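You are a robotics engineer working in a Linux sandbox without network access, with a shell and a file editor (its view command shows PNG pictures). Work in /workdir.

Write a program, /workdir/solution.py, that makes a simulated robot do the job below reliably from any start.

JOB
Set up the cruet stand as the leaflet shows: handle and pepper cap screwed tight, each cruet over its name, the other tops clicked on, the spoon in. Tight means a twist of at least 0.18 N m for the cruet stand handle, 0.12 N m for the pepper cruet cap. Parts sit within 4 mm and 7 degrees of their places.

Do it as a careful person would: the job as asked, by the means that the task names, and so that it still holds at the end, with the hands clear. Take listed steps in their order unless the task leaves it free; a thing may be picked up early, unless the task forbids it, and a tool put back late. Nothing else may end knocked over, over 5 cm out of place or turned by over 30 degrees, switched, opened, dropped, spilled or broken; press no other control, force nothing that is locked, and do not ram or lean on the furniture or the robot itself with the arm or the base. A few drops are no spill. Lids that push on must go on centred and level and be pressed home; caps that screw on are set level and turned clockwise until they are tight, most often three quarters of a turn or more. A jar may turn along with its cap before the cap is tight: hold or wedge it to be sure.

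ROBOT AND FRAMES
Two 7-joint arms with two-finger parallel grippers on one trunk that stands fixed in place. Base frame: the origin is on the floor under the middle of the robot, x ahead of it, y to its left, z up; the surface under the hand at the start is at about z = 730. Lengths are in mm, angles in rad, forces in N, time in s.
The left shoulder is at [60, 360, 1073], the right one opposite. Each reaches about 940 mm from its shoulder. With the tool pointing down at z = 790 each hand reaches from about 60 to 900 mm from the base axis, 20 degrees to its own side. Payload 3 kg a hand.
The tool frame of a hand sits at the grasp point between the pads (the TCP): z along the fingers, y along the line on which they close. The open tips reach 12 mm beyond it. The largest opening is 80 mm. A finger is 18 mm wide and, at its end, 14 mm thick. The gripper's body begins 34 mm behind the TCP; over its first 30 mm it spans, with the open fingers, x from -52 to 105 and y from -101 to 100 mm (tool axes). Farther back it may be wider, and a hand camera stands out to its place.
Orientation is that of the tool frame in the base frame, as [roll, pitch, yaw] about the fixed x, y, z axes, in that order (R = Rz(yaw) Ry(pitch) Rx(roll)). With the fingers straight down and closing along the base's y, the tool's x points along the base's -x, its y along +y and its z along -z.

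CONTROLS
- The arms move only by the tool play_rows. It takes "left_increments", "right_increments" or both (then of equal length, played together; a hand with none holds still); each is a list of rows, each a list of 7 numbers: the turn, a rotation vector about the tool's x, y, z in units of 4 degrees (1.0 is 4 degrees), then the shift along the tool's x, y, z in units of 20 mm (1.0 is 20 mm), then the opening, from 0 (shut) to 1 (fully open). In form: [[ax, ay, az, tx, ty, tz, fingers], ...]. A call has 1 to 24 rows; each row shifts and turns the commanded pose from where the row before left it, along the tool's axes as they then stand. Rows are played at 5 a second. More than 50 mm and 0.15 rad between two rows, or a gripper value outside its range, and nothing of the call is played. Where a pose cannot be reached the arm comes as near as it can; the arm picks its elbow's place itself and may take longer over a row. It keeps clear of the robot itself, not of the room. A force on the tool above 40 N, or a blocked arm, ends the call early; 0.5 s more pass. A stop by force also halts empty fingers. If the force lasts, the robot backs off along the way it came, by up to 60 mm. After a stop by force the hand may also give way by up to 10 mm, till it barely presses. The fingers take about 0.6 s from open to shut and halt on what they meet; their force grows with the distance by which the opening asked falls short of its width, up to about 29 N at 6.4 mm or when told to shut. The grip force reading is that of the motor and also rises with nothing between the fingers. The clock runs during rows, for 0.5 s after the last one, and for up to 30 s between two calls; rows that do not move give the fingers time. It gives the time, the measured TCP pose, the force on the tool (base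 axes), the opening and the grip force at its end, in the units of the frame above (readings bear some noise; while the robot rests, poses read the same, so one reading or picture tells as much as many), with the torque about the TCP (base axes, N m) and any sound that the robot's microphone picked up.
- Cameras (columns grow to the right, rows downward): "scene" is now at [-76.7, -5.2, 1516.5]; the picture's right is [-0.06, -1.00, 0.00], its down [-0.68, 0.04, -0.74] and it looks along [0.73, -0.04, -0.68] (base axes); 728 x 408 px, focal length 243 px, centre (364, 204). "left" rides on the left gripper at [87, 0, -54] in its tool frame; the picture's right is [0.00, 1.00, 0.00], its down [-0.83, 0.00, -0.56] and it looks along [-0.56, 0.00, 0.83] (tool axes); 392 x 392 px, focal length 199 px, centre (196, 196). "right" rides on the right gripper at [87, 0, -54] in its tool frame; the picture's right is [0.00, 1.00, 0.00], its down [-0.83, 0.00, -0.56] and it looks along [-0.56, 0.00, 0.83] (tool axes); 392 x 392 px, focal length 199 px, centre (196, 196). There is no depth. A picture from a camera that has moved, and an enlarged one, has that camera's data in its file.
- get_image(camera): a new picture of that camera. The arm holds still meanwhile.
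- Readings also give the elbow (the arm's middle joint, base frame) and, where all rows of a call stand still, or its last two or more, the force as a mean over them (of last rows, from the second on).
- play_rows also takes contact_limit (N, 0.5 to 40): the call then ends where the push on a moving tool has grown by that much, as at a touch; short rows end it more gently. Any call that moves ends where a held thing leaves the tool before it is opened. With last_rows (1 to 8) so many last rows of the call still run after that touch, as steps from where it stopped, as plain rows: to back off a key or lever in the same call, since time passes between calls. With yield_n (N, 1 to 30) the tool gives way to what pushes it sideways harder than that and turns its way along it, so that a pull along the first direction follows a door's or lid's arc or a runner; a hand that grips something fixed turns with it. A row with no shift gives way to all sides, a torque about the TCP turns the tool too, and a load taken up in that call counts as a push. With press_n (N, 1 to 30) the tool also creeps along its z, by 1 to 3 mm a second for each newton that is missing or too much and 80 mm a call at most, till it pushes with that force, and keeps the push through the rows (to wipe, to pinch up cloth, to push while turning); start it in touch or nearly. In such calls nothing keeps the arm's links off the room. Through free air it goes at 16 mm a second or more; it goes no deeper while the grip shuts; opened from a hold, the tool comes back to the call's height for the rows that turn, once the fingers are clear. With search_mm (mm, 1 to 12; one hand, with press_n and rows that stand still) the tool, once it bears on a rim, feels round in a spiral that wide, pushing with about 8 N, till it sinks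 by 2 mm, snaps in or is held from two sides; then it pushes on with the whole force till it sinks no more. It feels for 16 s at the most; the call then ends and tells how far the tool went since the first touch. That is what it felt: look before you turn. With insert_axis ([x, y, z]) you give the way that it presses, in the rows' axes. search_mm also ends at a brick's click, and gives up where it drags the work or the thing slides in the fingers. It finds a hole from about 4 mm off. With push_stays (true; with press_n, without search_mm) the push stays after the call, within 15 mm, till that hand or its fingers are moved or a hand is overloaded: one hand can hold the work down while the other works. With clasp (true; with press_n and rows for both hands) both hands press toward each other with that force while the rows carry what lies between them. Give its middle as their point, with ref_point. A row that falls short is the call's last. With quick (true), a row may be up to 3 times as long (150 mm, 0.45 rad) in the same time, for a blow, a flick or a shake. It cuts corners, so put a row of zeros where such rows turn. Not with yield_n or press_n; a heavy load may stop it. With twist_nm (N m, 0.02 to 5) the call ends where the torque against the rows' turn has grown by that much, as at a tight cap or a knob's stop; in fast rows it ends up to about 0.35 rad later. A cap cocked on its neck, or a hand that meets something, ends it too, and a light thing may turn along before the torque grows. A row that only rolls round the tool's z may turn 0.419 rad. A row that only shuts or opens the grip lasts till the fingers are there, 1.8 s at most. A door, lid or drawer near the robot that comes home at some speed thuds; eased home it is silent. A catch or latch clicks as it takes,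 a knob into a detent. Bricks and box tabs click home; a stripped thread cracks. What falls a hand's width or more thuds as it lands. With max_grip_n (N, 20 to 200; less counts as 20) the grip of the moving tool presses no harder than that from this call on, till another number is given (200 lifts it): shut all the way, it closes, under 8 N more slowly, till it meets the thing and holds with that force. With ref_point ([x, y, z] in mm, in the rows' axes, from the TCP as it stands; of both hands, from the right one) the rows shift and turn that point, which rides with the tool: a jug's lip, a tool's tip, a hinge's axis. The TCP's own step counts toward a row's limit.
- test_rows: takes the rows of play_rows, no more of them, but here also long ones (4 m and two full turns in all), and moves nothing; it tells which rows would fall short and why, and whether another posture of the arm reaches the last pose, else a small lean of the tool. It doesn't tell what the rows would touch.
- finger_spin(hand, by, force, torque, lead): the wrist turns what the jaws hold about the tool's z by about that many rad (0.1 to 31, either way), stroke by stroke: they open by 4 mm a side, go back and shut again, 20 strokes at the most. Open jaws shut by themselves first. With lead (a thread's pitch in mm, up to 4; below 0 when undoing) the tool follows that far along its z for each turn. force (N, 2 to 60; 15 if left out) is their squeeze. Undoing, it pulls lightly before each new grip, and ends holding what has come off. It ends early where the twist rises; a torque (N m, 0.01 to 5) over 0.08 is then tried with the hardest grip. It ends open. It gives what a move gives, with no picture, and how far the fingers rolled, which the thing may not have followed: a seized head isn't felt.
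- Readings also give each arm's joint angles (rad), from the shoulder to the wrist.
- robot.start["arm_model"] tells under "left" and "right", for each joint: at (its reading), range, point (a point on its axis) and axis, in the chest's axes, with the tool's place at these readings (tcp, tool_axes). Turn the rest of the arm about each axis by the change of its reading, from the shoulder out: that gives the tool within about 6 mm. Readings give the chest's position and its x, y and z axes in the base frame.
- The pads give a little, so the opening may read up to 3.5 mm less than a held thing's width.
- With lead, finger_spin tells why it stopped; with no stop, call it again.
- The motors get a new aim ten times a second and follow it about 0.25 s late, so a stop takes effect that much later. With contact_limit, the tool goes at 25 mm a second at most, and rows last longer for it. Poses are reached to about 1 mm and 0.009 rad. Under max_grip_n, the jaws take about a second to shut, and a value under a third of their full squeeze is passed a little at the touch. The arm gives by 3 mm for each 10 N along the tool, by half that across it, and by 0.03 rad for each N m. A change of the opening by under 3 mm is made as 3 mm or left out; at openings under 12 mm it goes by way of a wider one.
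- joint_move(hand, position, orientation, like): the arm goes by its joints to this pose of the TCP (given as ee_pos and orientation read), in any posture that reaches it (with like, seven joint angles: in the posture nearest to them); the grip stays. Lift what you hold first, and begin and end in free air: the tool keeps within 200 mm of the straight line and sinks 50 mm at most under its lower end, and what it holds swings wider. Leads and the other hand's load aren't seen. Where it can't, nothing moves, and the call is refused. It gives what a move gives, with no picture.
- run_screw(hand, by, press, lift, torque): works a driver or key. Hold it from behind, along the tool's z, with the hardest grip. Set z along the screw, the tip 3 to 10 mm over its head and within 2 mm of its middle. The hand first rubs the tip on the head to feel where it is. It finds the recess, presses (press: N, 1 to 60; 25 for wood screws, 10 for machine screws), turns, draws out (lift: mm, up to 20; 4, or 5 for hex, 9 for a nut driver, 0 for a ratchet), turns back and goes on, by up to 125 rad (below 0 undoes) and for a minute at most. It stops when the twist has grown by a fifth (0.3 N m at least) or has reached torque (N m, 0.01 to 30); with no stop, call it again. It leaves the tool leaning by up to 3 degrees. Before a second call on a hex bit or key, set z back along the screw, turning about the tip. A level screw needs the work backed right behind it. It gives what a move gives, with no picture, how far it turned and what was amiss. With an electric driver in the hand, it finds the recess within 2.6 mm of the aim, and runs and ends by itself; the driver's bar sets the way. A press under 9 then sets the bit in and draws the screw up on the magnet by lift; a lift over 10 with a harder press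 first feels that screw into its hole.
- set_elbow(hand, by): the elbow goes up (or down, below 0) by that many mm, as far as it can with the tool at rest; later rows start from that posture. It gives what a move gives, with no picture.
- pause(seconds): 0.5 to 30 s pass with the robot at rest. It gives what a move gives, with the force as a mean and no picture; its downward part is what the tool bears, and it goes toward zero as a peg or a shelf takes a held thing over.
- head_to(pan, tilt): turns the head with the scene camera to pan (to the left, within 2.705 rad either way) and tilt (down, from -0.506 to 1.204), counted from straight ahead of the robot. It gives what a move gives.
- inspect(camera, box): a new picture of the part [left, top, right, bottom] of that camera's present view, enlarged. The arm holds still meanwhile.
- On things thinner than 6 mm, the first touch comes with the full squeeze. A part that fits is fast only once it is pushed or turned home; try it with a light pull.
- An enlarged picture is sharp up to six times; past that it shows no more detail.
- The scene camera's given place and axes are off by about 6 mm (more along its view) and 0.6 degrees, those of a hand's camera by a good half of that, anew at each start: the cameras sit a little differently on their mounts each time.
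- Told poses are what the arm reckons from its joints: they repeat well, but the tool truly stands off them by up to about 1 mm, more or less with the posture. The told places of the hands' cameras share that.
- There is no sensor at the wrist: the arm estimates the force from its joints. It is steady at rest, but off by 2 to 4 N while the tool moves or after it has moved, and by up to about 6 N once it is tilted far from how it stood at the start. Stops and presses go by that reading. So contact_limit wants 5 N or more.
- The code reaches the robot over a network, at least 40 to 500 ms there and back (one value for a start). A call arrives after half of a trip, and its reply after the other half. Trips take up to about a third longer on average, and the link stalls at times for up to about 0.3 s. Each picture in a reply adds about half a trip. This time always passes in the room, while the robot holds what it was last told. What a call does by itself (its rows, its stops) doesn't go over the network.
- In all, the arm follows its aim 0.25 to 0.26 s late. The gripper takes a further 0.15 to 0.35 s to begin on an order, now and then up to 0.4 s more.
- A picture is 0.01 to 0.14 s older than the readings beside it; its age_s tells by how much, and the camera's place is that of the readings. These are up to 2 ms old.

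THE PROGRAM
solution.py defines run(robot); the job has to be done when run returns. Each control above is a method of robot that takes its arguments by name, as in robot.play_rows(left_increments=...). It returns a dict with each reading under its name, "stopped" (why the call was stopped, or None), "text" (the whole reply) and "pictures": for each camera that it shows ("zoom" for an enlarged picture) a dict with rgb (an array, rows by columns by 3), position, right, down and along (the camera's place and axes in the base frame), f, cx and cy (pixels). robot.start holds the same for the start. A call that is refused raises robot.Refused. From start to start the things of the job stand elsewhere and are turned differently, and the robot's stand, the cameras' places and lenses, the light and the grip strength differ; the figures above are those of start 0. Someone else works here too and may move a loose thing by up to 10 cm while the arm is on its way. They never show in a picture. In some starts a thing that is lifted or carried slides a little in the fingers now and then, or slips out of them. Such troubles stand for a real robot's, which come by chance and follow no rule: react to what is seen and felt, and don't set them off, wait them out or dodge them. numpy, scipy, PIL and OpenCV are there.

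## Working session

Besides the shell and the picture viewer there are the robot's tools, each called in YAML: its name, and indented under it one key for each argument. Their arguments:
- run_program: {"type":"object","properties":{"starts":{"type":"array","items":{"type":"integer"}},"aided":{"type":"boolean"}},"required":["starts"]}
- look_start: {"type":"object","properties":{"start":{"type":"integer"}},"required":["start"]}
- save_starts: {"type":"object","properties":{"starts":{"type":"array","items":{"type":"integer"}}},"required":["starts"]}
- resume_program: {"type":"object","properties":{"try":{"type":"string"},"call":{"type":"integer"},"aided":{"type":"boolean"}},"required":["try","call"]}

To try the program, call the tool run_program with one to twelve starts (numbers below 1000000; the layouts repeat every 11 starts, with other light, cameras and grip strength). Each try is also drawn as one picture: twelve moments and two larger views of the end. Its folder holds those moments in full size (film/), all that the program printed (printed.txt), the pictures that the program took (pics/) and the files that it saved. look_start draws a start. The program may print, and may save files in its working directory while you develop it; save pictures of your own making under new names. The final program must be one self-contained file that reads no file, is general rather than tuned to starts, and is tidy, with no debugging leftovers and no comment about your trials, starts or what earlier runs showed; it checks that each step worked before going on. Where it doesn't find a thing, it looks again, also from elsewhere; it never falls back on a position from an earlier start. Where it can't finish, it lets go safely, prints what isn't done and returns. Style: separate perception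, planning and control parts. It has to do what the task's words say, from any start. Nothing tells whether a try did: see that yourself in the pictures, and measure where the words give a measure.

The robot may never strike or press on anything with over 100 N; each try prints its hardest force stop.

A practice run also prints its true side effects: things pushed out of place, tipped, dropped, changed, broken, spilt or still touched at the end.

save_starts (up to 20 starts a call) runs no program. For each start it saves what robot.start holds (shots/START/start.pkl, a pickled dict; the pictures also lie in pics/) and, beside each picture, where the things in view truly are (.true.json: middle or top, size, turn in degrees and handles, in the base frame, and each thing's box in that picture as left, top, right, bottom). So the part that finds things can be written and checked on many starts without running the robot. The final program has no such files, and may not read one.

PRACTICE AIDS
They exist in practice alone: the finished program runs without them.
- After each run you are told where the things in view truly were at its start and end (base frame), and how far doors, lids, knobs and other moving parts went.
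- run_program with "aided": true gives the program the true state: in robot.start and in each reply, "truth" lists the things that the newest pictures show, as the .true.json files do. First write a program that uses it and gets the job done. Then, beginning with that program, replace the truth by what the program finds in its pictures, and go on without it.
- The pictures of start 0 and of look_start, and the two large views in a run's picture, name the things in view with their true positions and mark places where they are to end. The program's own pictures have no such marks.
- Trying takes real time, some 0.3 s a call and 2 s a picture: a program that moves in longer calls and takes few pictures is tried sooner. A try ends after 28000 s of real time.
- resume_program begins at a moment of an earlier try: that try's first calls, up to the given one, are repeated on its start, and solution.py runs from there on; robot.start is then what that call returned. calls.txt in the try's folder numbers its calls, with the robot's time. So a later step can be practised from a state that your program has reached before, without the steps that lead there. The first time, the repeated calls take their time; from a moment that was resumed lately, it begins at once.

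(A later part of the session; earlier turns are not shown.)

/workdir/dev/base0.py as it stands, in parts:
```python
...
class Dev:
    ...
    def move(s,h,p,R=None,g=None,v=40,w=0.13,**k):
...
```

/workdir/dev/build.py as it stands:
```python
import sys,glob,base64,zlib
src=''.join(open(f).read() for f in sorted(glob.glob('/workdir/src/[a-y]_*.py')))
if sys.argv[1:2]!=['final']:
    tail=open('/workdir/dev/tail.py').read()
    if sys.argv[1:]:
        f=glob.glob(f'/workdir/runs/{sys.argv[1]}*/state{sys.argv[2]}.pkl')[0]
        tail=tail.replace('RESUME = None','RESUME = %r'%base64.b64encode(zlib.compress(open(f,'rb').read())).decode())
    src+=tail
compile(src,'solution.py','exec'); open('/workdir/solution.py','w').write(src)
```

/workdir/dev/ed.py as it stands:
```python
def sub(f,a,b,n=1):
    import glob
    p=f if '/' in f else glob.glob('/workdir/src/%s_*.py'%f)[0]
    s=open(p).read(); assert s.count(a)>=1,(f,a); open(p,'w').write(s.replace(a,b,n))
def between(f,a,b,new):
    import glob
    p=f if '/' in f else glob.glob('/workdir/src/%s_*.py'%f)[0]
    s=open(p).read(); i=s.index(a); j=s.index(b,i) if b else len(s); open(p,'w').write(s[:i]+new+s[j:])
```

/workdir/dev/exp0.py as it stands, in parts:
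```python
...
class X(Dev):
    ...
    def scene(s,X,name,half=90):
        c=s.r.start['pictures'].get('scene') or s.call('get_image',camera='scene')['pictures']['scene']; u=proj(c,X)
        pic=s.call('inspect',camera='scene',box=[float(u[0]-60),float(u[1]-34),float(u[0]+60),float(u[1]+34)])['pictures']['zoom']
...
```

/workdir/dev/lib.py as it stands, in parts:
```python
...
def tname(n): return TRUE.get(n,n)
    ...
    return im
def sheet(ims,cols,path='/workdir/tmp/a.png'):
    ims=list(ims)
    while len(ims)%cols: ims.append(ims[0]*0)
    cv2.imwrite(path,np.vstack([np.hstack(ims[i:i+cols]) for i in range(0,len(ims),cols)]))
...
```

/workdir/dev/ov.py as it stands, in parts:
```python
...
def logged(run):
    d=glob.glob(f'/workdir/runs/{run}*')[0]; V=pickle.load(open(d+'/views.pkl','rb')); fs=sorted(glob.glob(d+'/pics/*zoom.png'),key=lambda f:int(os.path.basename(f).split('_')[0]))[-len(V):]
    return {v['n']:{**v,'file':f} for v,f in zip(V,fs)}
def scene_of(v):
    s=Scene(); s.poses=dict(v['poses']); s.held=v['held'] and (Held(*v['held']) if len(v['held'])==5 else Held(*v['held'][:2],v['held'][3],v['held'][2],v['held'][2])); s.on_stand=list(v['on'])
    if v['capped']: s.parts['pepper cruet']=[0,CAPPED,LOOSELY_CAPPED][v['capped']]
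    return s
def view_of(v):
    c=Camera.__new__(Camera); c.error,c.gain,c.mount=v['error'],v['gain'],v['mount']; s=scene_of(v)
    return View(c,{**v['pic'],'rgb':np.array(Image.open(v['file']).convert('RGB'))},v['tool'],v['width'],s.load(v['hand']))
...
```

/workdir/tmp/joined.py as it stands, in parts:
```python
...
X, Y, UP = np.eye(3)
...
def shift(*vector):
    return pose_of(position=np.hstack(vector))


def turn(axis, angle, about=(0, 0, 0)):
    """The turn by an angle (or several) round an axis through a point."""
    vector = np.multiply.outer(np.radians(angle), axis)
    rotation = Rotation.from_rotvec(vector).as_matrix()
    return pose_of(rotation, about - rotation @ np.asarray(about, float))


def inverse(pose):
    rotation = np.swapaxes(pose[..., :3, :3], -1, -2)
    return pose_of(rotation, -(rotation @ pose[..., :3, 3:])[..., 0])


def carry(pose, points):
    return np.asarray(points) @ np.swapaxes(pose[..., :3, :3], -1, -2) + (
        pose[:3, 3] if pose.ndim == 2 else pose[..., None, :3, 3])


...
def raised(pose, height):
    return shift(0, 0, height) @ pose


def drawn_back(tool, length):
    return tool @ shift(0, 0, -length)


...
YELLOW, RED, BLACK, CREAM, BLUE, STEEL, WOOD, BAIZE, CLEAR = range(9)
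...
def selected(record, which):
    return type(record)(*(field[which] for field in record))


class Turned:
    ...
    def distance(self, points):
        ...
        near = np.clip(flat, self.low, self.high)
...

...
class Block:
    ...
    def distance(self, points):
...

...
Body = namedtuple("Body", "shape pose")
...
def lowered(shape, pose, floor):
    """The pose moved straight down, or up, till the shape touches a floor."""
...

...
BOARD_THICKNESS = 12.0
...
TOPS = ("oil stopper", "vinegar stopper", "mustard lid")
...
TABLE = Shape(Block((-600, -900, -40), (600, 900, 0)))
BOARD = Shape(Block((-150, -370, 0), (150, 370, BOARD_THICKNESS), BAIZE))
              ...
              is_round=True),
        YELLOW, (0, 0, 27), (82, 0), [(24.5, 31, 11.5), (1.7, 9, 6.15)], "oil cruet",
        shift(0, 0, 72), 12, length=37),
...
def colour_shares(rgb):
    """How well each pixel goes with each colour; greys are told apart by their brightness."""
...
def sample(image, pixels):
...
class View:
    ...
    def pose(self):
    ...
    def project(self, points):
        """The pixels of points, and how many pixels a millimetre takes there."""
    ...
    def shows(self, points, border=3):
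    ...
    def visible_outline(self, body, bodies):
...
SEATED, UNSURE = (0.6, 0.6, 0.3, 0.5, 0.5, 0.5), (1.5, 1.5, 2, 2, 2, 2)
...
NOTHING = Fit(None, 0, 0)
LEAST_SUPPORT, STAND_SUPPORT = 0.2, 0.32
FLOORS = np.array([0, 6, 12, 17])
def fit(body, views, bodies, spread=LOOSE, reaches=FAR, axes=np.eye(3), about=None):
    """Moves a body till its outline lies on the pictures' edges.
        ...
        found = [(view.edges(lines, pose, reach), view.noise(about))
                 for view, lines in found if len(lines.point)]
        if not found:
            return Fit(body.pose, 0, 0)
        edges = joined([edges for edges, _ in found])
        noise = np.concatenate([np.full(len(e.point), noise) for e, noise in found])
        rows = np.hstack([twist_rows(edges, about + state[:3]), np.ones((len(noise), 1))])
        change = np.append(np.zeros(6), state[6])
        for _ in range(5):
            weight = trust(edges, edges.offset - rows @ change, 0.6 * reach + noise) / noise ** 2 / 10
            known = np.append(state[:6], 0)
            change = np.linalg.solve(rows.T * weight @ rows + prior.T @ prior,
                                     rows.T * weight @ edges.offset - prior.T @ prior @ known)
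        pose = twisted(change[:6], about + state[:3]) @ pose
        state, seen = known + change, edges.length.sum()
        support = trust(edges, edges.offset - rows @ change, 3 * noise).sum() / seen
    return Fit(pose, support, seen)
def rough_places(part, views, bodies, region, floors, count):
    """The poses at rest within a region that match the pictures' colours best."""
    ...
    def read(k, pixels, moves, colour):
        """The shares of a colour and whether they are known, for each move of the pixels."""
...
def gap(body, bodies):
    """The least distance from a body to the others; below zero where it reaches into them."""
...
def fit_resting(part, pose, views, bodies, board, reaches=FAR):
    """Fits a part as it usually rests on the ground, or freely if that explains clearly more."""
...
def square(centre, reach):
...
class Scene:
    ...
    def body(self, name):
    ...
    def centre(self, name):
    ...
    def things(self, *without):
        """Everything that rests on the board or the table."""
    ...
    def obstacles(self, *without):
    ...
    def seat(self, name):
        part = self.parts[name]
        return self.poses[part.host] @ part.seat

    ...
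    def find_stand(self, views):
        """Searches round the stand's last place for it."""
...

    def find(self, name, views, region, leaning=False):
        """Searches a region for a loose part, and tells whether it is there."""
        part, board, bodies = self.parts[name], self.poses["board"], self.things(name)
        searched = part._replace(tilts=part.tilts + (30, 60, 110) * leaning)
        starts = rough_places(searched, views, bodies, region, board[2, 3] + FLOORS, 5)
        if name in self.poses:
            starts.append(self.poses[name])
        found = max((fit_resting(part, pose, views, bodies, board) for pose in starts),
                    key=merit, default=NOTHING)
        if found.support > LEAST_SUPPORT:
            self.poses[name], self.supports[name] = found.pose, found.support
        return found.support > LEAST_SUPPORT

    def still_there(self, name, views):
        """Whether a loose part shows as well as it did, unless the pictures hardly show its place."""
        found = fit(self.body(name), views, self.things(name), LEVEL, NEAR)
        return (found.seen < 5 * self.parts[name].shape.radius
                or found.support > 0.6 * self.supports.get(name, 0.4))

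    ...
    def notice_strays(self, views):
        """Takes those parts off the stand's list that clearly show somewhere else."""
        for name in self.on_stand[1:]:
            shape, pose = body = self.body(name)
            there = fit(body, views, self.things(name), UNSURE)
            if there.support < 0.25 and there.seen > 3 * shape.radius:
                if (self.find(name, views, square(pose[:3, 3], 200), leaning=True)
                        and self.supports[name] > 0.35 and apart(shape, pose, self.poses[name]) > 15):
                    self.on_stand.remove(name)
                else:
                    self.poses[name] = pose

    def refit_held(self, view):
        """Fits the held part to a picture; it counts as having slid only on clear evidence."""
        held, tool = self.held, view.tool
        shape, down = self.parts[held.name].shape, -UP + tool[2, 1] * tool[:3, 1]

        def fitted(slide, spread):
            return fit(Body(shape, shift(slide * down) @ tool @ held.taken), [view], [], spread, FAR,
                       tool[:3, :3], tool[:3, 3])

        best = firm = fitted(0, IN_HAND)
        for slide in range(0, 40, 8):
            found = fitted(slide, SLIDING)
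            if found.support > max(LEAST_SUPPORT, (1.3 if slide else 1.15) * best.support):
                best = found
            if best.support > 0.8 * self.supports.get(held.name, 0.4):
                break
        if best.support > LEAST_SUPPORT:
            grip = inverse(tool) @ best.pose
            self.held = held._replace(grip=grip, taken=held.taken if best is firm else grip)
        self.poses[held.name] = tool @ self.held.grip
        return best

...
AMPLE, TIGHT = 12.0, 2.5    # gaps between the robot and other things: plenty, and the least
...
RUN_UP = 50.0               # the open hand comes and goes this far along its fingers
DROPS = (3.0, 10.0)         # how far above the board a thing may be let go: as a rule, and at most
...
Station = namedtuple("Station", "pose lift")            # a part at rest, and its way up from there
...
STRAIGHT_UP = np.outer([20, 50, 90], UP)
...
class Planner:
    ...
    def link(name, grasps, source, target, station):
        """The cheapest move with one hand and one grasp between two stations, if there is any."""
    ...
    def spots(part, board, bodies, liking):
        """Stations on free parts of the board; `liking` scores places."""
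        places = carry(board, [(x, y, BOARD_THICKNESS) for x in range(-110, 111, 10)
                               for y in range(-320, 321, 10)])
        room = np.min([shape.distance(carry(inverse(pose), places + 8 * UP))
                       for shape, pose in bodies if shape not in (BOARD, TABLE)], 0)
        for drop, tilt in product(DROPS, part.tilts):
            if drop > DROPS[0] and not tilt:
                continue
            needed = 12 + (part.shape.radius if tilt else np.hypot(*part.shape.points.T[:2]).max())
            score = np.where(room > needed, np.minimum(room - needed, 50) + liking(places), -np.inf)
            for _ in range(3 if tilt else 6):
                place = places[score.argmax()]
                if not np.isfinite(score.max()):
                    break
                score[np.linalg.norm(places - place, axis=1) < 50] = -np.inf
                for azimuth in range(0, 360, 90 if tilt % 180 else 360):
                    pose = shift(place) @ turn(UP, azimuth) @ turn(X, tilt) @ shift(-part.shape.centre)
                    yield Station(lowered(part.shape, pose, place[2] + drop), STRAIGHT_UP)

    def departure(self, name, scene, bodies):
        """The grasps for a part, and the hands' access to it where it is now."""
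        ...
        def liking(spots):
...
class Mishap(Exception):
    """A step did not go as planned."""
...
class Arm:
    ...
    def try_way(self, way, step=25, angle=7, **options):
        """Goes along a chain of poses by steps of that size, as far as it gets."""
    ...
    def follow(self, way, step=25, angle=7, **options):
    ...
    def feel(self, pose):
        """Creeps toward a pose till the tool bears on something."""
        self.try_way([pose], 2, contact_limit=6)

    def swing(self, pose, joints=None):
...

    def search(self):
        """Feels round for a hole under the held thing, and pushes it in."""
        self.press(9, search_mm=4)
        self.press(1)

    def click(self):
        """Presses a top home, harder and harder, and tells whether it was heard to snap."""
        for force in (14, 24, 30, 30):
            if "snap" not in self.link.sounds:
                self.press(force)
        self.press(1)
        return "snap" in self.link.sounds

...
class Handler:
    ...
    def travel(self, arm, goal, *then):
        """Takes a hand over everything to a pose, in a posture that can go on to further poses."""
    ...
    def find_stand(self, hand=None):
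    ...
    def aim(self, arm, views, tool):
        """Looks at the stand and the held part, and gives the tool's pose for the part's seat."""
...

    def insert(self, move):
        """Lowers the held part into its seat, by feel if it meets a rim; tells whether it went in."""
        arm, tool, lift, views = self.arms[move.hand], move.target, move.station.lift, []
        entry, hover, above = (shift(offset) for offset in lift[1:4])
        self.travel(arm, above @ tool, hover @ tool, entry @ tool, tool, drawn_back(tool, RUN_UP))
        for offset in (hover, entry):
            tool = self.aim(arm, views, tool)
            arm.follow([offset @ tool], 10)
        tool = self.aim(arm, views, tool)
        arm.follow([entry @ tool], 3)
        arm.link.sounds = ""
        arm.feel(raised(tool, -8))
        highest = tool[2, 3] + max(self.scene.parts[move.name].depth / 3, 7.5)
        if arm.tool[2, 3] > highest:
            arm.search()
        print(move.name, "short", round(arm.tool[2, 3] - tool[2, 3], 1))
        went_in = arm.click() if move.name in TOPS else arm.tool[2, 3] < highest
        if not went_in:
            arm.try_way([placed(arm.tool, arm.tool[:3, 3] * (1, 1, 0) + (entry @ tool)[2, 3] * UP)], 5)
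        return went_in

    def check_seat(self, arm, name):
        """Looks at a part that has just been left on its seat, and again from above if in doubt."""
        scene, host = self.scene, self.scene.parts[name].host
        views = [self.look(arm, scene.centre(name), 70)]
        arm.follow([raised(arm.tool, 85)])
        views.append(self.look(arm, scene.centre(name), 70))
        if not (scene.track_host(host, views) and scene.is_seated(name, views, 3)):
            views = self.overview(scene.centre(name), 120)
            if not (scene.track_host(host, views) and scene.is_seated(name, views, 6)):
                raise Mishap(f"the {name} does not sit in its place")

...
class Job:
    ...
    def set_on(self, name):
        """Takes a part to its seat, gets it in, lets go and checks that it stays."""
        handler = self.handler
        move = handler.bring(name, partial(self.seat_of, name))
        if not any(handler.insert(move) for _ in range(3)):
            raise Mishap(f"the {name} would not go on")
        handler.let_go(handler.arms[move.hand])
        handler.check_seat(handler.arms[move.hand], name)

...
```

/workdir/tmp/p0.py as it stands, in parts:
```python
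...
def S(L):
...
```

```bash
cd /workdir && export OMP_NUM_THREADS=1 OPENBLAS_NUM_THREADS=1 && cat > tmp/t17.py <<'EOF'
# presence of seated parts in looks
import sys; A=sys.argv[1:]; sys.argv=['x']; exec(open('dev/ov.py').read())
def colour_share(s,name,views):
    part=s.parts[name]; body=s.body(name); tot=0; n=0
    for v in views:
        L=v.visible_outline(body,s.things(name)); L=selected(L,(L.inside!=CLEAR))
        if not len(L.point): continue
        P=carry(body.pose,L.point-2.5*L.outward); sh=colour_shares(sample(v.rgb,v.project(P)[0])*v.camera.gain)
        w=L.length*(P[:,2]>s.poses['base'][2,3]+55)
        tot+=(sh[np.arange(len(P)),L.inside]*w).sum(); n+=w.sum()
    return tot/(n+1e-6),n
for run in A:
    Lg=logged(run); ks=sorted(Lg)
    for n in ks[::3]:
        s=scene_of(Lg[n]); V=[view_of(Lg[n])]
        if not V[0].shows(s.centre('base')): continue
        out=[]
        for name in s.on_stand[3:]:
            t=Lg[n]['truth'].get(tname(name)); there=t and np.linalg.norm(s.centre(name)-t['centre'])<10
            c,l=colour_share(s,name,V)
            if l>30: out.append('%s%s %.2f/%.0f'%(''.join(w[0] for w in name.split()),'+' if there else '?' if there is None else '-',c,l))
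        print(run,n,' '.join(out))
EOF
python tmp/t17.py 033 032 | awk 'NF>2' | head -60
```

```text
033 857 oc+ 0.66/153 vc+ 0.81/154
033 872 oc+ 0.68/152 vc+ 0.79/155
033 886 oc+ 0.52/155 vc+ 0.67/157
033 920 oc+ 0.48/64 vc+ 0.70/74 pc- 0.38/263 mc+ 0.90/131
033 950 oc- 0.38/159 vc+ 0.70/157 pc- 0.27/162 mc+ 0.85/133
033 960 oc- 0.00/64 pc- 0.10/86
033 998 oc- 0.17/81 vc+ 0.63/149 pc- 0.45/267 mc+ 0.90/127
033 1032 oc- 0.40/127 vc+ 0.77/88 pc- 0.41/258 mc+ 0.90/87
033 1050 oc- 0.46/112 vc+ 0.46/84 pc- 0.36/253 mc+ 0.43/75
033 1068 oc- 0.54/103 vc+ 0.44/105 pc- 0.34/254 mc+ 0.39/131
033 1084 oc- 0.47/90 vc- 0.15/35 pc- 0.36/154 mc- 0.76/43
032 804 oc+ 0.49/132 vc+ 0.62/96
032 817 oc+ 0.61/151 vc+ 0.78/154
032 860 oc+ 0.39/111 vc+ 0.67/147
032 907 oc+ 0.55/72 vc+ 0.58/67 pc+ 0.66/257 mc+ 0.91/132
032 923 oc+ 0.58/105 vc+ 0.70/68 pc- 0.60/265 mc+ 0.91/133
032 960 vc+ 0.70/37 os+ 0.78/49
032 976 oc+ 0.34/84 vc+ 0.88/144 pc- 0.56/137 mc+ 0.88/123 os+ 0.65/97
032 1019 oc+ 0.54/118 vc+ 0.57/110 os+ 0.98/80 vs+ 1.00/82
032 1069 pc+ 0.43/114 os+ 0.77/99 vs+ 0.93/98
032 1081 oc+ 0.48/101 pc- 0.46/87 mc+ 0.07/80 os+ 0.94/101 ml+ 0.96/92
```

```bash
cd /workdir && export OMP_NUM_THREADS=1 OPENBLAS_NUM_THREADS=1 && cat > tmp/t17.py <<'EOF'
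import sys; A=sys.argv[1:]; sys.argv=['x']; exec(open('dev/ov.py').read())
for run,ns in (('033',(950,954)),('032',None)):
    Lg=logged(run); ks=sorted(Lg); ns=ns or ks[-2:]
    s=scene_of(Lg[ns[0]]); V=[view_of(Lg[n]) for n in ns]; s.find_stand(V)
    print(run,ns,V[0].size)
    for name in s.on_stand[1:]:
        t0=time.time(); pose=s.poses[name]; there=fit(s.body(name),V,s.things(name),UNSURE); part=s.parts[name]
        st=rough_places(part,V,s.things(),square(pose[:3,3],250),s.poses['board'][2,3]+FLOORS,3)
        f=max((fit_resting(part,p,V,s.things(),s.poses['board']) for p in st),key=merit,default=NOTHING)
        print('   ',name,'there %.2f elsewhere %.2f seen %.0f'%(there.support,f.support,f.seen),f.pose is not None and f.pose[:3,3],'%.1fs'%(time.time()-t0))
EOF
python tmp/t17.py; grep -E "side effect|Side" -i runs/033*/*.txt | cut -c1-400 | head -5
```

```text
033 (950, 954) [392 392]
    frame there 0.34 elsewhere 0.11 seen 2695 [643.88  56.64 741.09] 6.7s
    handle there 0.42 elsewhere 0.27 seen 305 [672.89 -54.02 741.58] 3.8s
    oil cruet there 0.33 elsewhere 0.21 seen 587 [618.3    0.5  760.17] 1.7s
    vinegar cruet there 0.42 elsewhere 0.22 seen 261 [ 512.79 -153.49  748.17] 1.4s
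    pepper cruet there 0.26 elsewhere 0.19 seen 773 [639.43  96.37 760.17] 3.5s
    mustard cruet there 0.56 elsewhere 0.27 seen 322 [718.98 -41.51 771.63] 2.7s
032 [1078, 1081] [392 392]
    frame there 0.33 elsewhere 0.14 seen 730 [ 812.47 -103.23  746.66] 6.2s
    handle there 0.36 elsewhere 0.16 seen 225 [878.57 -44.55 750.12] 3.1s
    oil cruet there 0.40 elsewhere 0.23 seen 593 [871.61 -43.95 768.17] 2.0s
    vinegar cruet there 0.56 elsewhere 0.25 seen 365 [ 868.73 -179.96  760.17] 2.7s
    pepper cruet there 0.36 elsewhere 0.20 seen 267 [ 787.25 -123.87  760.17] 4.2s
    mustard cruet there 0.30 elsewhere 0.32 seen 138 [ 845.67 -109.32  770.34] 2.3s
    oil stopper there 0.61 elsewhere 0.32 seen 224 [871.14 -55.22 749.29] 1.4s
    vinegar stopper there 0.75 elsewhere 0.53 seen 116 [ 941.1  -275.05  740.06] 1.3s
    mustard lid there 0.76 elsewhere 0.31 seen 148 [806.19 -23.55 754.  ] 1.3s
runs/033_start0/log.txt:    878 play_ l 8 {'press_n': 9, 'search_mm': 4} [714.4 -12.8 819. ] az-49 l51 r180 F [ 0.  -0.1 -0.4] Mz -0.02 w 37.6 q [1.5 2.1 0.2 0.9] row 8 (left hand): it sank and bears again, or is held from two sides {'the left tool went since the first touch': [1.6, -2.5, -30.6]}
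```

```bash
cd /workdir && export OMP_NUM_THREADS=1 OPENBLAS_NUM_THREADS=1 && cat > tmp/e.py <<'EOF'
exec(open('dev/ed.py').read())
sub('b','(82, 0), [','(82, 0, 180), [')
sub('e','''        """Creeps toward a pose till the tool bears on something."""
        self.try_way([pose], 2, contact_limit=6)
''','''        """Creeps toward a pose till the tool bears on something, and tells whether it does."""
        return bool(self.try_way([pose], 2, contact_limit=6)["stopped"])
''')
between('e','    def search(self):','    def click(self):','')
between('f','    def insert(self, move):','    def check_seat(','''    def sink(self, arm, tool):
        """Lowers the held part by feel toward the tool's pose, and tells whether it went in."""
        name = self.scene.held.name
        depth = self.scene.parts[name].depth
        for _ in range(3):
            if not arm.feel(raised(tool, -9)):
                raise Mishap(f"there is nothing under the {name}")
            short = arm.tool[2, 3] - tool[2, 3]
            print(name, "short", round(short, 1))
            if short < max(depth / 3, 7.5):
                return name not in TOPS or arm.click()
            if short > depth - 6:
                break
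        return False

    def insert(self, move, radius):
        """Aims the held part at its seat and tries it there, then at a radius round it."""
        arm, tool, lift, views = self.arms[move.hand], move.target, move.station.lift, []
        entry, hover, above = (shift(offset) for offset in lift[1:4])
        self.travel(arm, above @ tool, hover @ tool, entry @ tool, tool, drawn_back(tool, RUN_UP))
        for offset in (hover, entry):
            tool = self.aim(arm, views, tool)
            arm.follow([offset @ tool], 10)
        tool = self.aim(arm, views, tool)
        arm.link.sounds = ""
        for aside in [0 * X, *turn(UP, range(0, 360, 60))[:, :3, 0] * radius]:
            arm.follow([entry @ shift(aside) @ tool], 3)
            if self.sink(arm, shift(aside) @ tool):
                return True
            arm.follow([entry @ shift(aside) @ tool], 5)
        return False

''')
sub('g','if not any(handler.insert(move) for _ in range(3)):','if not any(handler.insert(move, radius) for radius in (1.6, 3.0)):')
sub('d','for _ in range(3 if tilt else 6):','for _ in range(5):')
sub('d','range(0, 360, 90 if tilt % 180 else 360)','range(0, 360, 45 if tilt % 180 else 360)')
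EOF
python tmp/e.py; cat tmp/p0.py tmp/t14.py; time python tmp/p1.py 3 2>&1 | head -30
```

```text
import sys; sys.path.insert(0,'dev'); from lib import *
g=load(); globals().update(g)
st=pickle.load(open('shots/0/start.pkl','rb'))
P=Planner(st)
def S(L):
    s=Scene(); s.poses={k:v for k,v in pickle.load(open(f'tmp/w{L}.pkl','rb')).items() if k!='holders'}; return s
def desc(T):
    z=T[:3,2]; lean=angle_between(z,-UP); az=heading(z) if lean>1 else heading(-T[:3,0]); return 'az%.0f l%.0f r%d'%(az,lean,180*(T[2,0]>0.05))
exec(open('tmp/p0.py').read())
s=S(3); n='handle'; s.poses['frame']=s.seat('frame'); part=s.parts[n]; ob=s.obstacles(n)
G,src=P.departure(n,s,ob); us=np.any([np.isfinite(a.cost).any(1) for a in src.values()],0)
for sp in P.spots(part,s.poses['board'],ob,lambda places: -np.abs(places[:, 1]) / 8 - places[:, 0] / 12):
    A=P.access(part,G,sp,ob,us); tools=(sp.pose @ turn(UP, part.spins) @ G.tool[us][:, None]).reshape(-1,4,4); tools=tools[tools[:,2,2]<0]
    print(sp.pose[:3,3].round(),[int(np.isfinite(a.cost).sum()) for a in A.values()],hand_gaps(tools,28,ob).round(),[desc(t) for t in tools[:3]])
print([desc(t) for t in src['right'].tool[np.isfinite(src['right'].cost)]])
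layout 3
   --
   frame r h23 az-17 l10 r180 -> az0 l10 r180  [12.  9.] 0s
   handle NO PLAN 13s
   pepper cruet l h47 az-0 l10 r180 -> az-45 l10 r180 SPOT [ 636. -180.] t0 [12. 12.] 3s
   pepper cap r h16 az-146 l0 r0 -> az-135 l0 r0  [6. 8.] 2s
Traceback (most recent call last):
  File "/workdir/tmp/p1.py", line 26, in <module>
    s.parts[c]=CAPPED; del s.poses['pepper cap']; s.held=Held(c,'right',inverse(from_above(s.poses[c]))@s.poses[c],34)
                                                         ~~~~^^^^^^^^^^^^^^^^^^^^^^^^^^^^^^^^^^^^^^^^^^^^^^^^^^^^^^^^^
TypeError: Held.__new__() missing 1 required positional argument: 'taken'
real	0m33.538s
user	0m29.985s
sys	0m3.290s
```

```bash
cd /workdir && export OMP_NUM_THREADS=1 OPENBLAS_NUM_THREADS=1 && sed -i "s/s.held=Held(c,'right',inverse(from_above(s.poses\[c\]))@s.poses\[c\],34)/s.hold(c,'right',34,inverse(from_above(s.poses[c]))@s.poses[c])/" tmp/p1.py && cat >> tmp/t14.py <<'EOF'
print(s.poses['handle'], s.centre('base'), s.poses['board'][:3,3])
EOF
python tmp/t14.py | cut -c1-220 | (head -14; echo; tail -7)
```

```text
[ 856. -222.  754.] [0, 0] [ 2.  2.  4.  0. -7. -5. -6. -8. -7. -4.] ['az-90 l28 r0', 'az-90 l28 r0', 'az-90 l28 r0']
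[ 815. -239.  754.] [0, 0] [ -3.  -2.  -5.  -5.  -7.  -7. -10.  -8.  -7.  -5.] ['az-45 l28 r0', 'az-45 l28 r0', 'az-45 l28 r0']
[ 798. -280.  754.] [0, 0] [-7. -7. -7. -7. -9. -9. -9. -8. -9. -8.] ['az-0 l28 r0', 'az-0 l28 r0', 'az-0 l28 r0']
[ 815. -321.  754.] [0, 4] [ 5.  7.  8.  4. -2. -0.  1. -4. -5. -2.] ['az45 l28 r0', 'az45 l28 r0', 'az45 l28 r0']
[ 856. -337.  754.] [0, 0] [ 6.  8.  8.  7. -2. -0.  1. -4.  5.  7.] ['az90 l28 r0', 'az90 l28 r0', 'az90 l28 r0']
[ 897. -321.  754.] [0, 0] [ 5.  7.  8.  4. -2. -0.  1. -4.  5.  7.] ['az135 l28 r0', 'az135 l28 r0', 'az135 l28 r0']
[ 914. -280.  754.] [0, 0] [-13. -13. -13. -13. -14. -13. -14. -14. -14. -14.] ['az180 l28 r0', 'az180 l28 r0', 'az180 l28 r0']
[ 897. -239.  754.] [0, 0] [-14. -14. -13. -14. -14. -14. -14. -14. -14. -14.] ['az-135 l28 r0', 'az-135 l28 r0', 'az-135 l28 r0']
[856. 238. 754.] [0, 0] [-17. -16. -14. -17. -16. -17. -18. -18. -17. -18.] ['az-90 l28 r0', 'az-90 l28 r0', 'az-90 l28 r0']
[815. 221. 754.] [0, 0] [-17. -16. -17. -16. -18. -19. -20. -22. -12. -15.] ['az-45 l28 r0', 'az-45 l28 r0', 'az-45 l28 r0']
[798. 180. 754.] [0, 0] [-17. -17. -14. -18. -17. -18. -18. -18. -18. -18.] ['az-0 l28 r0', 'az-0 l28 r0', 'az-0 l28 r0']
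[815. 139. 754.] [0, 0] [ -9.  -9.  -6. -10. -11. -12. -12. -10. -10.  -9.] ['az45 l28 r0', 'az45 l28 r0', 'az45 l28 r0']
[856. 123. 754.] [0, 0] [-4. -5. -2. -5. -7. -5. -6. -8. -7. -6.] ['az90 l28 r0', 'az90 l28 r0', 'az90 l28 r0']
[896. 139. 754.] [0, 0] [  5.   7.   8.   3. -10. -10.  -7. -13. -14. -14.] ['az135 l28 r0', 'az135 l28 r0', 'az135 l28 r0']

[913. 230. 761.] [0, 0] [  5.   5.   7.   5.   4.   5.   4.   1. -14. -14.] ['az180 l28 r0', 'az180 l28 r0', 'az180 l28 r0']
[896. 271. 761.] [0, 0] [ 2.  3.  3.  2.  1.  1.  2. -0. -4. -4.] ['az-135 l28 r0', 'az-135 l28 r0', 'az-135 l28 r0']
['az65 l19 r0', 'az65 l19 r0', 'az65 l19 r0', 'az65 l19 r0', 'az57 l29 r0', 'az57 l29 r0', 'az57 l29 r0', 'az57 l29 r0', 'az50 l48 r180', 'az50 l48 r180']
[[  -0.67    0.25    0.7   860.83]
 [   0.73    0.05    0.68 -198.49]
 [   0.13    0.97   -0.21  758.75]
 [   0.      0.      0.      1.  ]] [745.51  39.83 781.73] [745.72  40.03 729.73]
```

look_start:
  start: 3

```text
clock: 0.0
left_ee_pos: [556.4, 303.0, 998.0]
left_orientation: [3.141, 0.0, 3.142]
left_ft_force: [0.0, 0.0, 0.0]
left_moment: [0.0, 0.0, 0.0]
left_gripper_width: 79.9
left_finger_force: 0.1
left_joint angles: [0.08, -0.049, 0.033, 2.33, 0.002, 0.86, 0.113]
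left_elbow: [126.1, 352.1, 1393.1]
right_ee_pos: [509.4, -123.0, 1091.1]
right_orientation: [-3.142, 0.002, -3.142]
right_ft_force: [0.0, 0.0, 0.0]
right_moment: [0.0, 0.0, 0.0]
right_gripper_width: 79.9
right_finger_force: 0.2
right_joint angles: [0.379, -0.133, 0.103, 2.169, 0.014, 1.103, 0.473]
right_elbow: [93.0, -337.9, 1397.1]
chest position: [-0.2, 0.0, 1073.2]
chest axes: [[1.0, 0.0, 0.0], [0.0, 1.0, 0.0], [0.0, 0.0, 1.0]]
head pan, tilt: [0.098, 0.754]
pictures: runs/034_start3/pics/000_scene.png, runs/034_start3/pics/000_right.png, runs/034_start3/pics/000_left.png
```

View /workdir/runs/034_start3/pics/000_scene.png

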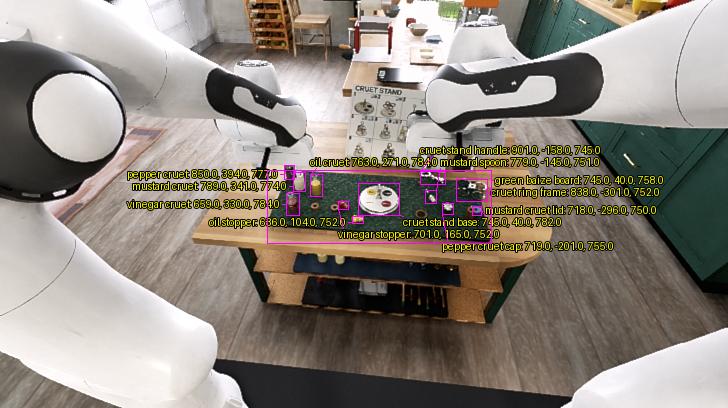

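```bash
cd /workdir && export OMP_NUM_THREADS=1 OPENBLAS_NUM_THREADS=1 && cat > tmp/map.py <<'EOF'
exec(open('tmp/p0.py').read())
def topmap(s,extra=[]):
    im=np.full((500,900,3),255,np.uint8); c=s.poses['board'][:3,3]
    for b in s.obstacles()[::-1]+extra:
        if b.shape is TABLE: continue
        Pn=carry(b.pose,b.shape.points); col=(200,255,200) if b.shape is BOARD else (0,0,255) if any(b is e for e in extra) else (90,90,90)
        for p in Pn: cv2.circle(im,(int(450-(p[1]-c[1])),int(280-(p[0]-c[0]))),1,col,-1)
    for n in s.poses:
        p=s.centre(n); cv2.putText(im,n,(int(450-(p[1]-c[1])),int(280-(p[0]-c[0]))),0,0.4,(255,0,0),1)
    return im
if sys.argv[0].endswith('map.py'): cv2.imwrite('tmp/a.png',topmap(S(int(sys.argv[1]))))
EOF
python tmp/map.py 3
```

```text
(no output)
```

View /workdir/tmp/a.png

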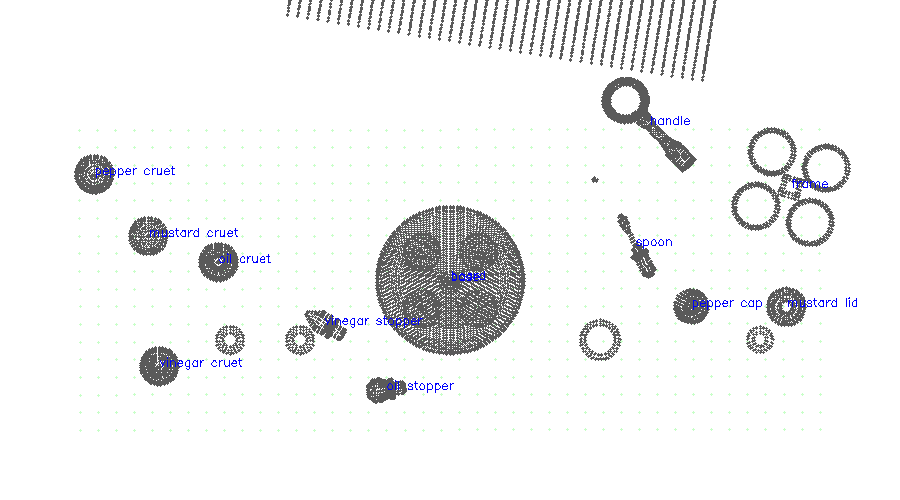

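```bash
cd /workdir && export OMP_NUM_THREADS=1 OPENBLAS_NUM_THREADS=1 && cat > tmp/e.py <<'EOF'
exec(open('dev/ed.py').read())
between('d','    @staticmethod\n    def spots(','    def departure(','''    @staticmethod
    def spots(part, board, bodies, liking):
        """Stations on free parts of the board; `liking` scores places."""
        shape, things = part.shape, [body for body in bodies if body.shape not in (BOARD, TABLE)]
        places = carry(board, [(x, y, BOARD_THICKNESS) for x in range(-110, 111, 10)
                               for y in range(-320, 321, 10)])
        room = np.min([thing.shape.distance(carry(inverse(thing.pose), places + 8 * UP))
                       for thing in things], 0) - np.hypot(*shape.points.T[:2]).max()
        for drop, tilt in product(DROPS, part.tilts):
            if drop > DROPS[0] and not tilt % 180:
                continue
            score = np.where(room > AMPLE, np.minimum(room, 60) + liking(places), -np.inf)
            for _ in range(6):
                place = places[score.argmax()]
                if not np.isfinite(score.max()):
                    break
                score[np.linalg.norm(places - place, axis=1) < 50] = -np.inf
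                for azimuth in range(0, 360, 45 if tilt % 180 else 360):
                    pose = shift(place) @ turn(UP, azimuth) @ turn(X, tilt) @ shift(-shape.centre)
                    pose = lowered(shape, pose, place[2] + drop)
                    on_board = np.abs(carry(inverse(board) @ pose, shape.corners)) < BOARD.solids[0].half
                    if gap(Body(shape, pose), things) > AMPLE and (on_board[:, :2].all() or not tilt):
                        yield Station(pose, STRAIGHT_UP)

''')
EOF
python tmp/e.py; time python tmp/p1.py 3 2>&1 | head -30
```

```text
layout 3
   --
   frame r h23 az-17 l10 r180 -> az0 l10 r180  [12.  9.] 0s
   handle r h7 az65 l19 r0 -> az90 l28 r0 SPOT [636. -98.] t92 [7. 5.] 0s
   handle l h47 az-90 l12 r0 -> az35 l80 r180  [ 4. 11.] 0s
   pepper cruet l h47 az-0 l10 r180 -> az-45 l10 r180 SPOT [ 636. -180.] t0 [12. 12.] 3s
   pepper cap r h16 az-146 l0 r0 -> az-135 l0 r0  [6. 8.] 2s
   meet [ 600.  -60. 1010.]
   pepper cruet r h75 az60 l0 r0 -> az55 l0 r0 SPOT [636. -40.] t0 [12. 12.] 7s
   oil cruet l h82 az-60 l50 r180 -> az-105 l50 r180  [12.  8.] 2s
   vinegar cruet l h82 az30 l50 r180 -> az0 l50 r180  [12.  8.] 2s
   pepper cruet r h74 az105 l60 r180 -> az90 l60 r180  [12.  5.] 4s
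   mustard cruet l h60 az-30 l60 r180 -> az-60 l60 r180  [12.  6.] 3s
   oil stopper l h32 az-84 l22 r0 -> az-105 l60 r180  [7. 8.] 2s
   vinegar stopper l h22 az-121 l1 r0 -> az4 l15 r180 SPOT [636. -19.] t91 [6. 7.] 4s
   vinegar stopper r h26 az90 l11 r0 -> az-15 l80 r180  [7. 6.] 2s
   mustard lid r h18 az106 l50 r180 -> az-45 l50 r180  [6. 4.] 2s
   spoon r h58 az-153 l5 r180 -> az-15 l100 r180  [5. 4.] 4s
real	0m52.385s
user	0m48.080s
sys	0m4.161s
```

```bash
cd /workdir && export OMP_NUM_THREADS=1 OPENBLAS_NUM_THREADS=1 && cat > tmp/e.py <<'EOF'
exec(open('dev/ed.py').read())
between('c','    def find(self, name, views, region','    def still_there(','''    def search(self, part, views, bodies, region, guesses=()):
        board = self.poses["board"]
        starts = rough_places(part, views, bodies, region, board[2, 3] + FLOORS, 5)
        return max((fit_resting(part, pose, views, bodies, board) for pose in [*starts, *guesses]),
                   key=merit, default=NOTHING)

    def find(self, name, views, region, leaning=False):
        """Searches a region for a loose part, and tells whether it is there."""
        part = self.parts[name]
        found = self.search(part, views, self.things(name), region,
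                            [self.poses[name]] if name in self.poses else [], leaning)
        if found.support > LEAST_SUPPORT:
            self.poses[name], self.supports[name] = found.pose, found.support
        return found.support > LEAST_SUPPORT

''')
sub('c','''region, guesses=()):
        board = self.poses["board"]
        starts = rough_places(part, views,''','''region, guesses=(), leaning=False):
        """The best fit of a part at rest within a region; it may also lean on something."""
        board, searched = self.poses["board"], part._replace(tilts=part.tilts + (30, 60, 110) * leaning)
        starts = rough_places(searched, views,''')
sub('c','''        part = self.parts[name]
        found = self.search(part, views,''','''        found = self.search(self.parts[name], views,''')
between('c','''            shape, pose = body = self.body(name)
            there = fit''','    def refit_held(','''            seated = fit(self.body(name), views, self.things(name), UNSURE)
            found = self.search(self.parts[name], views, self.things(), square(self.centre(name), 250))
            if (found.support > max(STRAY_SUPPORT, seated.support)
                    and found.seen > 8 * self.parts[name].shape.radius):
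                self.on_stand.remove(name)
                self.poses[name] = found.pose

''')
sub('c','LEAST_SUPPORT, STAND_SUPPORT = 0.2, 0.32','LEAST_SUPPORT, STAND_SUPPORT, STRAY_SUPPORT = 0.2, 0.32, 0.38')
EOF
python tmp/e.py; python dev/build.py
```

```text
(no output)
```

run_program:
  starts: [111,112,113,114]
  aided: true

```text
start 111: the program ran to its end; ended at 1203 s after 587 calls; force stops 0; side effects: none; picture: runs/035_start111/film.png
truly, at the start (base frame, mm): cruet stand base middle [758.0, 14.0, 782.0], turned -87.0 degrees; cruet ring frame middle [876.0, -281.0, 752.0], turned -63.0 degrees; oil cruet middle [683.0, 438.0, 747.0], turned 9.0 degrees; vinegar cruet middle [754.0, 251.0, 784.0], turned 121.0 degrees; pepper cruet middle [878.0, -8.0, 777.0], turned -109.0 degrees; mustard cruet middle [886.0, 91.0, 774.0], turned 139.0 degrees; mustard spoon middle [766.0, -240.0, 751.0], turned -153.0 degrees; cruet stand handle middle [805.0, -170.0, 749.0], turned -13.0 degrees; oil stopper middle [630.0, 352.0, 752.0], turned 63.0 degrees; vinegar stopper middle [700.0, 136.0, 752.0], turned 90.0 degrees; pepper cruet cap middle [660.0, -314.0, 755.0], turned 96.0 degrees; mustard cruet lid middle [638.0, -153.0, 750.0], turned 84.0 degrees; green baize board middle [758.0, 14.0, 758.0], turned -87.0 degrees
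truly, at the end (base frame, mm): cruet stand base middle [757.0, 16.0, 782.0], turned -89.0 degrees; cruet ring frame middle [757.0, 16.0, 797.0], turned -90.0 degrees; oil cruet middle [683.0, 438.0, 747.0], turned 9.0 degrees; vinegar cruet middle [755.0, 252.0, 784.0], turned 121.0 degrees; pepper cruet middle [652.0, -70.0, 777.0], turned -76.0 degrees; mustard cruet middle [887.0, 91.0, 774.0], turned 139.0 degrees; mustard spoon middle [766.0, -239.0, 751.0], turned -153.0 degrees; cruet stand handle middle [757.0, 16.0, 866.0], turned 100.0 degrees; oil stopper middle [631.0, 353.0, 752.0], turned 63.0 degrees; vinegar stopper middle [700.0, 137.0, 752.0], turned 85.0 degrees; pepper cruet cap middle [652.0, -70.0, 815.0], turned 14.0 degrees; mustard cruet lid middle [638.0, -153.0, 750.0], turned 84.0 degrees
frame short 2.8
handle short 12.2
handle short 10.4
handle short 0.9
handle 0.31999999999999995 -0.14453294224084345
pepper cap short 1.2
cap 0.5
While trying to mount the oil cruet: the oil cruet is no longer where it was.
While trying to mount the oil cruet: the oil cruet is no longer where it was.
While trying to mount the oil cruet: the oil cruet is no longer where it was.
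Not done: mount the oil cruet; mount the vinegar cruet; mount the pepper cruet; mount the mustard cruet; mount the oil stopper; mount the vinegar stopper; mount the mustard lid; mount the spoon; check the stand

start 112: the program ran to its end; ended at 1168 s after 712 calls; force stops 0; side effects: none; picture: runs/035_start112/film.png
truly, at the start (base frame, mm): cruet stand base middle [725.0, 91.0, 782.0], turned -90.0 degrees; cruet ring frame middle [783.0, -241.0, 752.0], turned -143.0 degrees; oil cruet middle [844.0, 43.0, 784.0], turned 103.0 degrees; vinegar cruet middle [735.0, 331.0, 784.0], turned 99.0 degrees; pepper cruet middle [783.0, 421.0, 777.0], turned -152.0 degrees; mustard cruet middle [916.0, 256.0, 755.0], turned 85.0 degrees; mustard spoon middle [625.0, -69.0, 751.0], turned 53.0 degrees; cruet stand handle middle [677.0, -177.0, 749.0], turned 95.0 degrees; oil stopper middle [610.0, 251.0, 752.0], turned 103.0 degrees; vinegar stopper middle [767.0, 191.0, 752.0], turned 171.0 degrees; pepper cruet cap middle [698.0, -96.0, 755.0], turned -156.0 degrees; mustard cruet lid middle [882.0, -68.0, 746.0], turned -102.0 degrees; green baize board middle [725.0, 91.0, 758.0], turned -90.0 degrees
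truly, at the end (base frame, mm): cruet stand base middle [727.0, 94.0, 782.0], turned -92.0 degrees; cruet ring frame middle [727.0, 94.0, 797.0], turned -93.0 degrees; oil cruet middle [941.0, 75.0, 75.0], turned -37.0 degrees; vinegar cruet middle [736.0, 331.0, 784.0], turned 99.0 degrees; pepper cruet middle [756.0, -108.0, 777.0], turned -113.0 degrees; mustard cruet middle [916.0, 256.0, 755.0], turned 85.0 degrees; mustard spoon middle [626.0, -69.0, 751.0], turned 53.0 degrees; cruet stand handle middle [727.0, 94.0, 866.0], turned 89.0 degrees; oil stopper middle [610.0, 251.0, 752.0], turned 103.0 degrees; vinegar stopper middle [767.0, 191.0, 752.0], turned 171.0 degrees; pepper cruet cap middle [756.0, -108.0, 815.0], turned 131.0 degrees; mustard cruet lid middle [883.0, -68.0, 745.0], turned -102.0 degrees
frame short 2.3
handle short 1.0
handle 0.18 -0.1020228860874397
handle 0.4 -20.10202288608744
pepper cap short 0.0
cap 0.24999999999999997
While trying to mount the oil cruet: the left arm found no way by its joints.
While trying to mount the oil cruet: the left arm found no way by its joints.
While trying to mount the oil cruet: the left arm found no way by its joints.
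Not done: mount the oil cruet; mount the vinegar cruet; mount the pepper cruet; mount the mustard cruet; mount the oil stopper; mount the vinegar stopper; mount the mustard lid; mount the spoon; check the stand

start 113: the program ran to its end; ended at 1419 s after 833 calls; force stops 0; side effects: none; picture: runs/035_start113/film.png
truly, at the start (base frame, mm): cruet stand base middle [745.0, 40.0, 782.0], turned -90.0 degrees; cruet ring frame middle [838.0, -301.0, 752.0], turned -107.0 degrees; oil cruet middle [763.0, 271.0, 784.0], turned 169.0 degrees; vinegar cruet middle [659.0, 330.0, 784.0], turned -105.0 degrees; pepper cruet middle [850.0, 394.0, 777.0], turned -144.0 degrees; mustard cruet middle [789.0, 341.0, 774.0], turned -179.0 degrees; mustard spoon middle [779.0, -145.0, 751.0], turned -63.0 degrees; cruet stand handle middle [901.0, -158.0, 745.0], turned 133.0 degrees; oil stopper middle [636.0, 104.0, 752.0], turned -135.0 degrees; vinegar stopper middle [701.0, 165.0, 752.0], turned -25.0 degrees; pepper cruet cap middle [719.0, -201.0, 755.0], turned 6.0 degrees; mustard cruet lid middle [718.0, -296.0, 750.0], turned 123.0 degrees; green baize board middle [745.0, 40.0, 758.0], turned -90.0 degrees
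truly, at the end (base frame, mm): cruet stand base middle [746.0, 39.0, 782.0], turned -93.0 degrees; cruet ring frame middle [745.0, 39.0, 797.0], turned -93.0 degrees; oil cruet middle [634.0, -188.0, 784.0], turned -63.0 degrees; vinegar cruet middle [660.0, 330.0, 784.0], turned -105.0 degrees; pepper cruet middle [635.0, -40.0, 777.0], turned -86.0 degrees; mustard cruet middle [790.0, 341.0, 774.0], turned -179.0 degrees; mustard spoon middle [779.0, -145.0, 751.0], turned -63.0 degrees; cruet stand handle middle [746.0, 39.0, 866.0], turned 96.0 degrees; oil stopper middle [637.0, 104.0, 752.0], turned -135.0 degrees; vinegar stopper middle [701.0, 165.0, 752.0], turned -25.0 degrees; pepper cruet cap middle [635.0, -40.0, 815.0], turned -58.0 degrees; mustard cruet lid middle [719.0, -296.0, 750.0], turned 123.0 degrees
frame short 2.8
handle short 10.5
handle short 10.0
handle short -0.6
handle -0.049999999999999996 235.9162809976952
handle 0.29000000000000004 -0.2569221552301144
While trying to set the cap on: the pepper cruet is no longer where it was.
pepper cap short 0.4
cap 0.26
While trying to mount the oil cruet: there is nothing under the oil cruet.
While trying to mount the oil cruet: there is nothing under the oil cruet.
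While trying to mount the oil cruet: there is nothing under the oil cruet.
Not done: mount the oil cruet; mount the vinegar cruet; mount the pepper cruet; mount the mustard cruet; mount the oil stopper; mount the vinegar stopper; mount the mustard lid; mount the spoon; check the stand

start 114: the program ran to its end; ended at 2008 s after 1138 calls; force stops 0; side effects: none; picture: runs/035_start114/film.png
truly, at the start (base frame, mm): cruet stand base middle [745.0, 40.0, 782.0], turned -90.0 degrees; cruet ring frame middle [816.0, -262.0, 752.0], turned 103.0 degrees; oil cruet middle [953.0, 232.0, 754.0], turned 96.0 degrees; vinegar cruet middle [682.0, 349.0, 784.0], turned 145.0 degrees; pepper cruet middle [780.0, 463.0, 749.0], turned -180.0 degrees; mustard cruet middle [797.0, 233.0, 774.0], turned 47.0 degrees; mustard spoon middle [621.0, -177.0, 751.0], turned 74.0 degrees; cruet stand handle middle [870.0, -158.0, 749.0], turned 50.0 degrees; oil stopper middle [622.0, 340.0, 752.0], turned 64.0 degrees; vinegar stopper middle [789.0, 175.0, 752.0], turned 51.0 degrees; pepper cruet cap middle [702.0, -302.0, 755.0], turned 164.0 degrees; mustard cruet lid middle [756.0, -146.0, 750.0], turned 144.0 degrees; green baize board middle [745.0, 40.0, 758.0], turned -90.0 degrees
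truly, at the end (base frame, mm): cruet stand base middle [744.0, 40.0, 782.0], turned -92.0 degrees; cruet ring frame middle [744.0, 40.0, 797.0], turned 88.0 degrees; oil cruet middle [771.0, 68.0, 798.0], turned 3.0 degrees; vinegar cruet middle [714.0, 12.0, 798.0], turned 109.0 degrees; pepper cruet middle [770.0, 11.0, 791.0], turned -109.0 degrees; mustard cruet middle [749.0, -160.0, 761.0], turned 1.0 degrees; mustard spoon middle [623.0, -176.0, 751.0], turned 74.0 degrees; cruet stand handle middle [744.0, 40.0, 866.0], turned 98.0 degrees; oil stopper middle [771.0, 68.0, 847.0], turned 66.0 degrees; vinegar stopper middle [714.0, 12.0, 850.0], turned -128.0 degrees; pepper cruet cap middle [770.0, 11.0, 829.0], turned 86.0 degrees; mustard cruet lid middle [750.0, -194.0, 761.0], turned 1.0 degrees
While trying to mount the frame: the right grip is 0 mm wide instead of 21.
frame short 2.5
handle short -0.3
handle 0.35 -0.04824063898436748
pepper cap short 0.8
cap 0.59
While trying to mount the oil cruet: the left hand fell short: out of reach.
oil cruet short 2.9
vinegar cruet short 1.0
pepper cruet short 0.7
mustard cruet short 0.5
oil stopper short 2.8
vinegar stopper short 10.4
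vinegar stopper short 0.8
mustard lid short 1.9
mustard lid short 2.0
mustard lid short -0.8
mustard lid short -4.1
While trying to mount the mustard lid: there is nothing under the mustard lid.
While trying to mount the mustard lid: the right hand fell short: out of reach.
While trying to mount the mustard lid: the right hand fell short: out of reach.
Not done: mount the mustard lid; mount the spoon; check the stand
```

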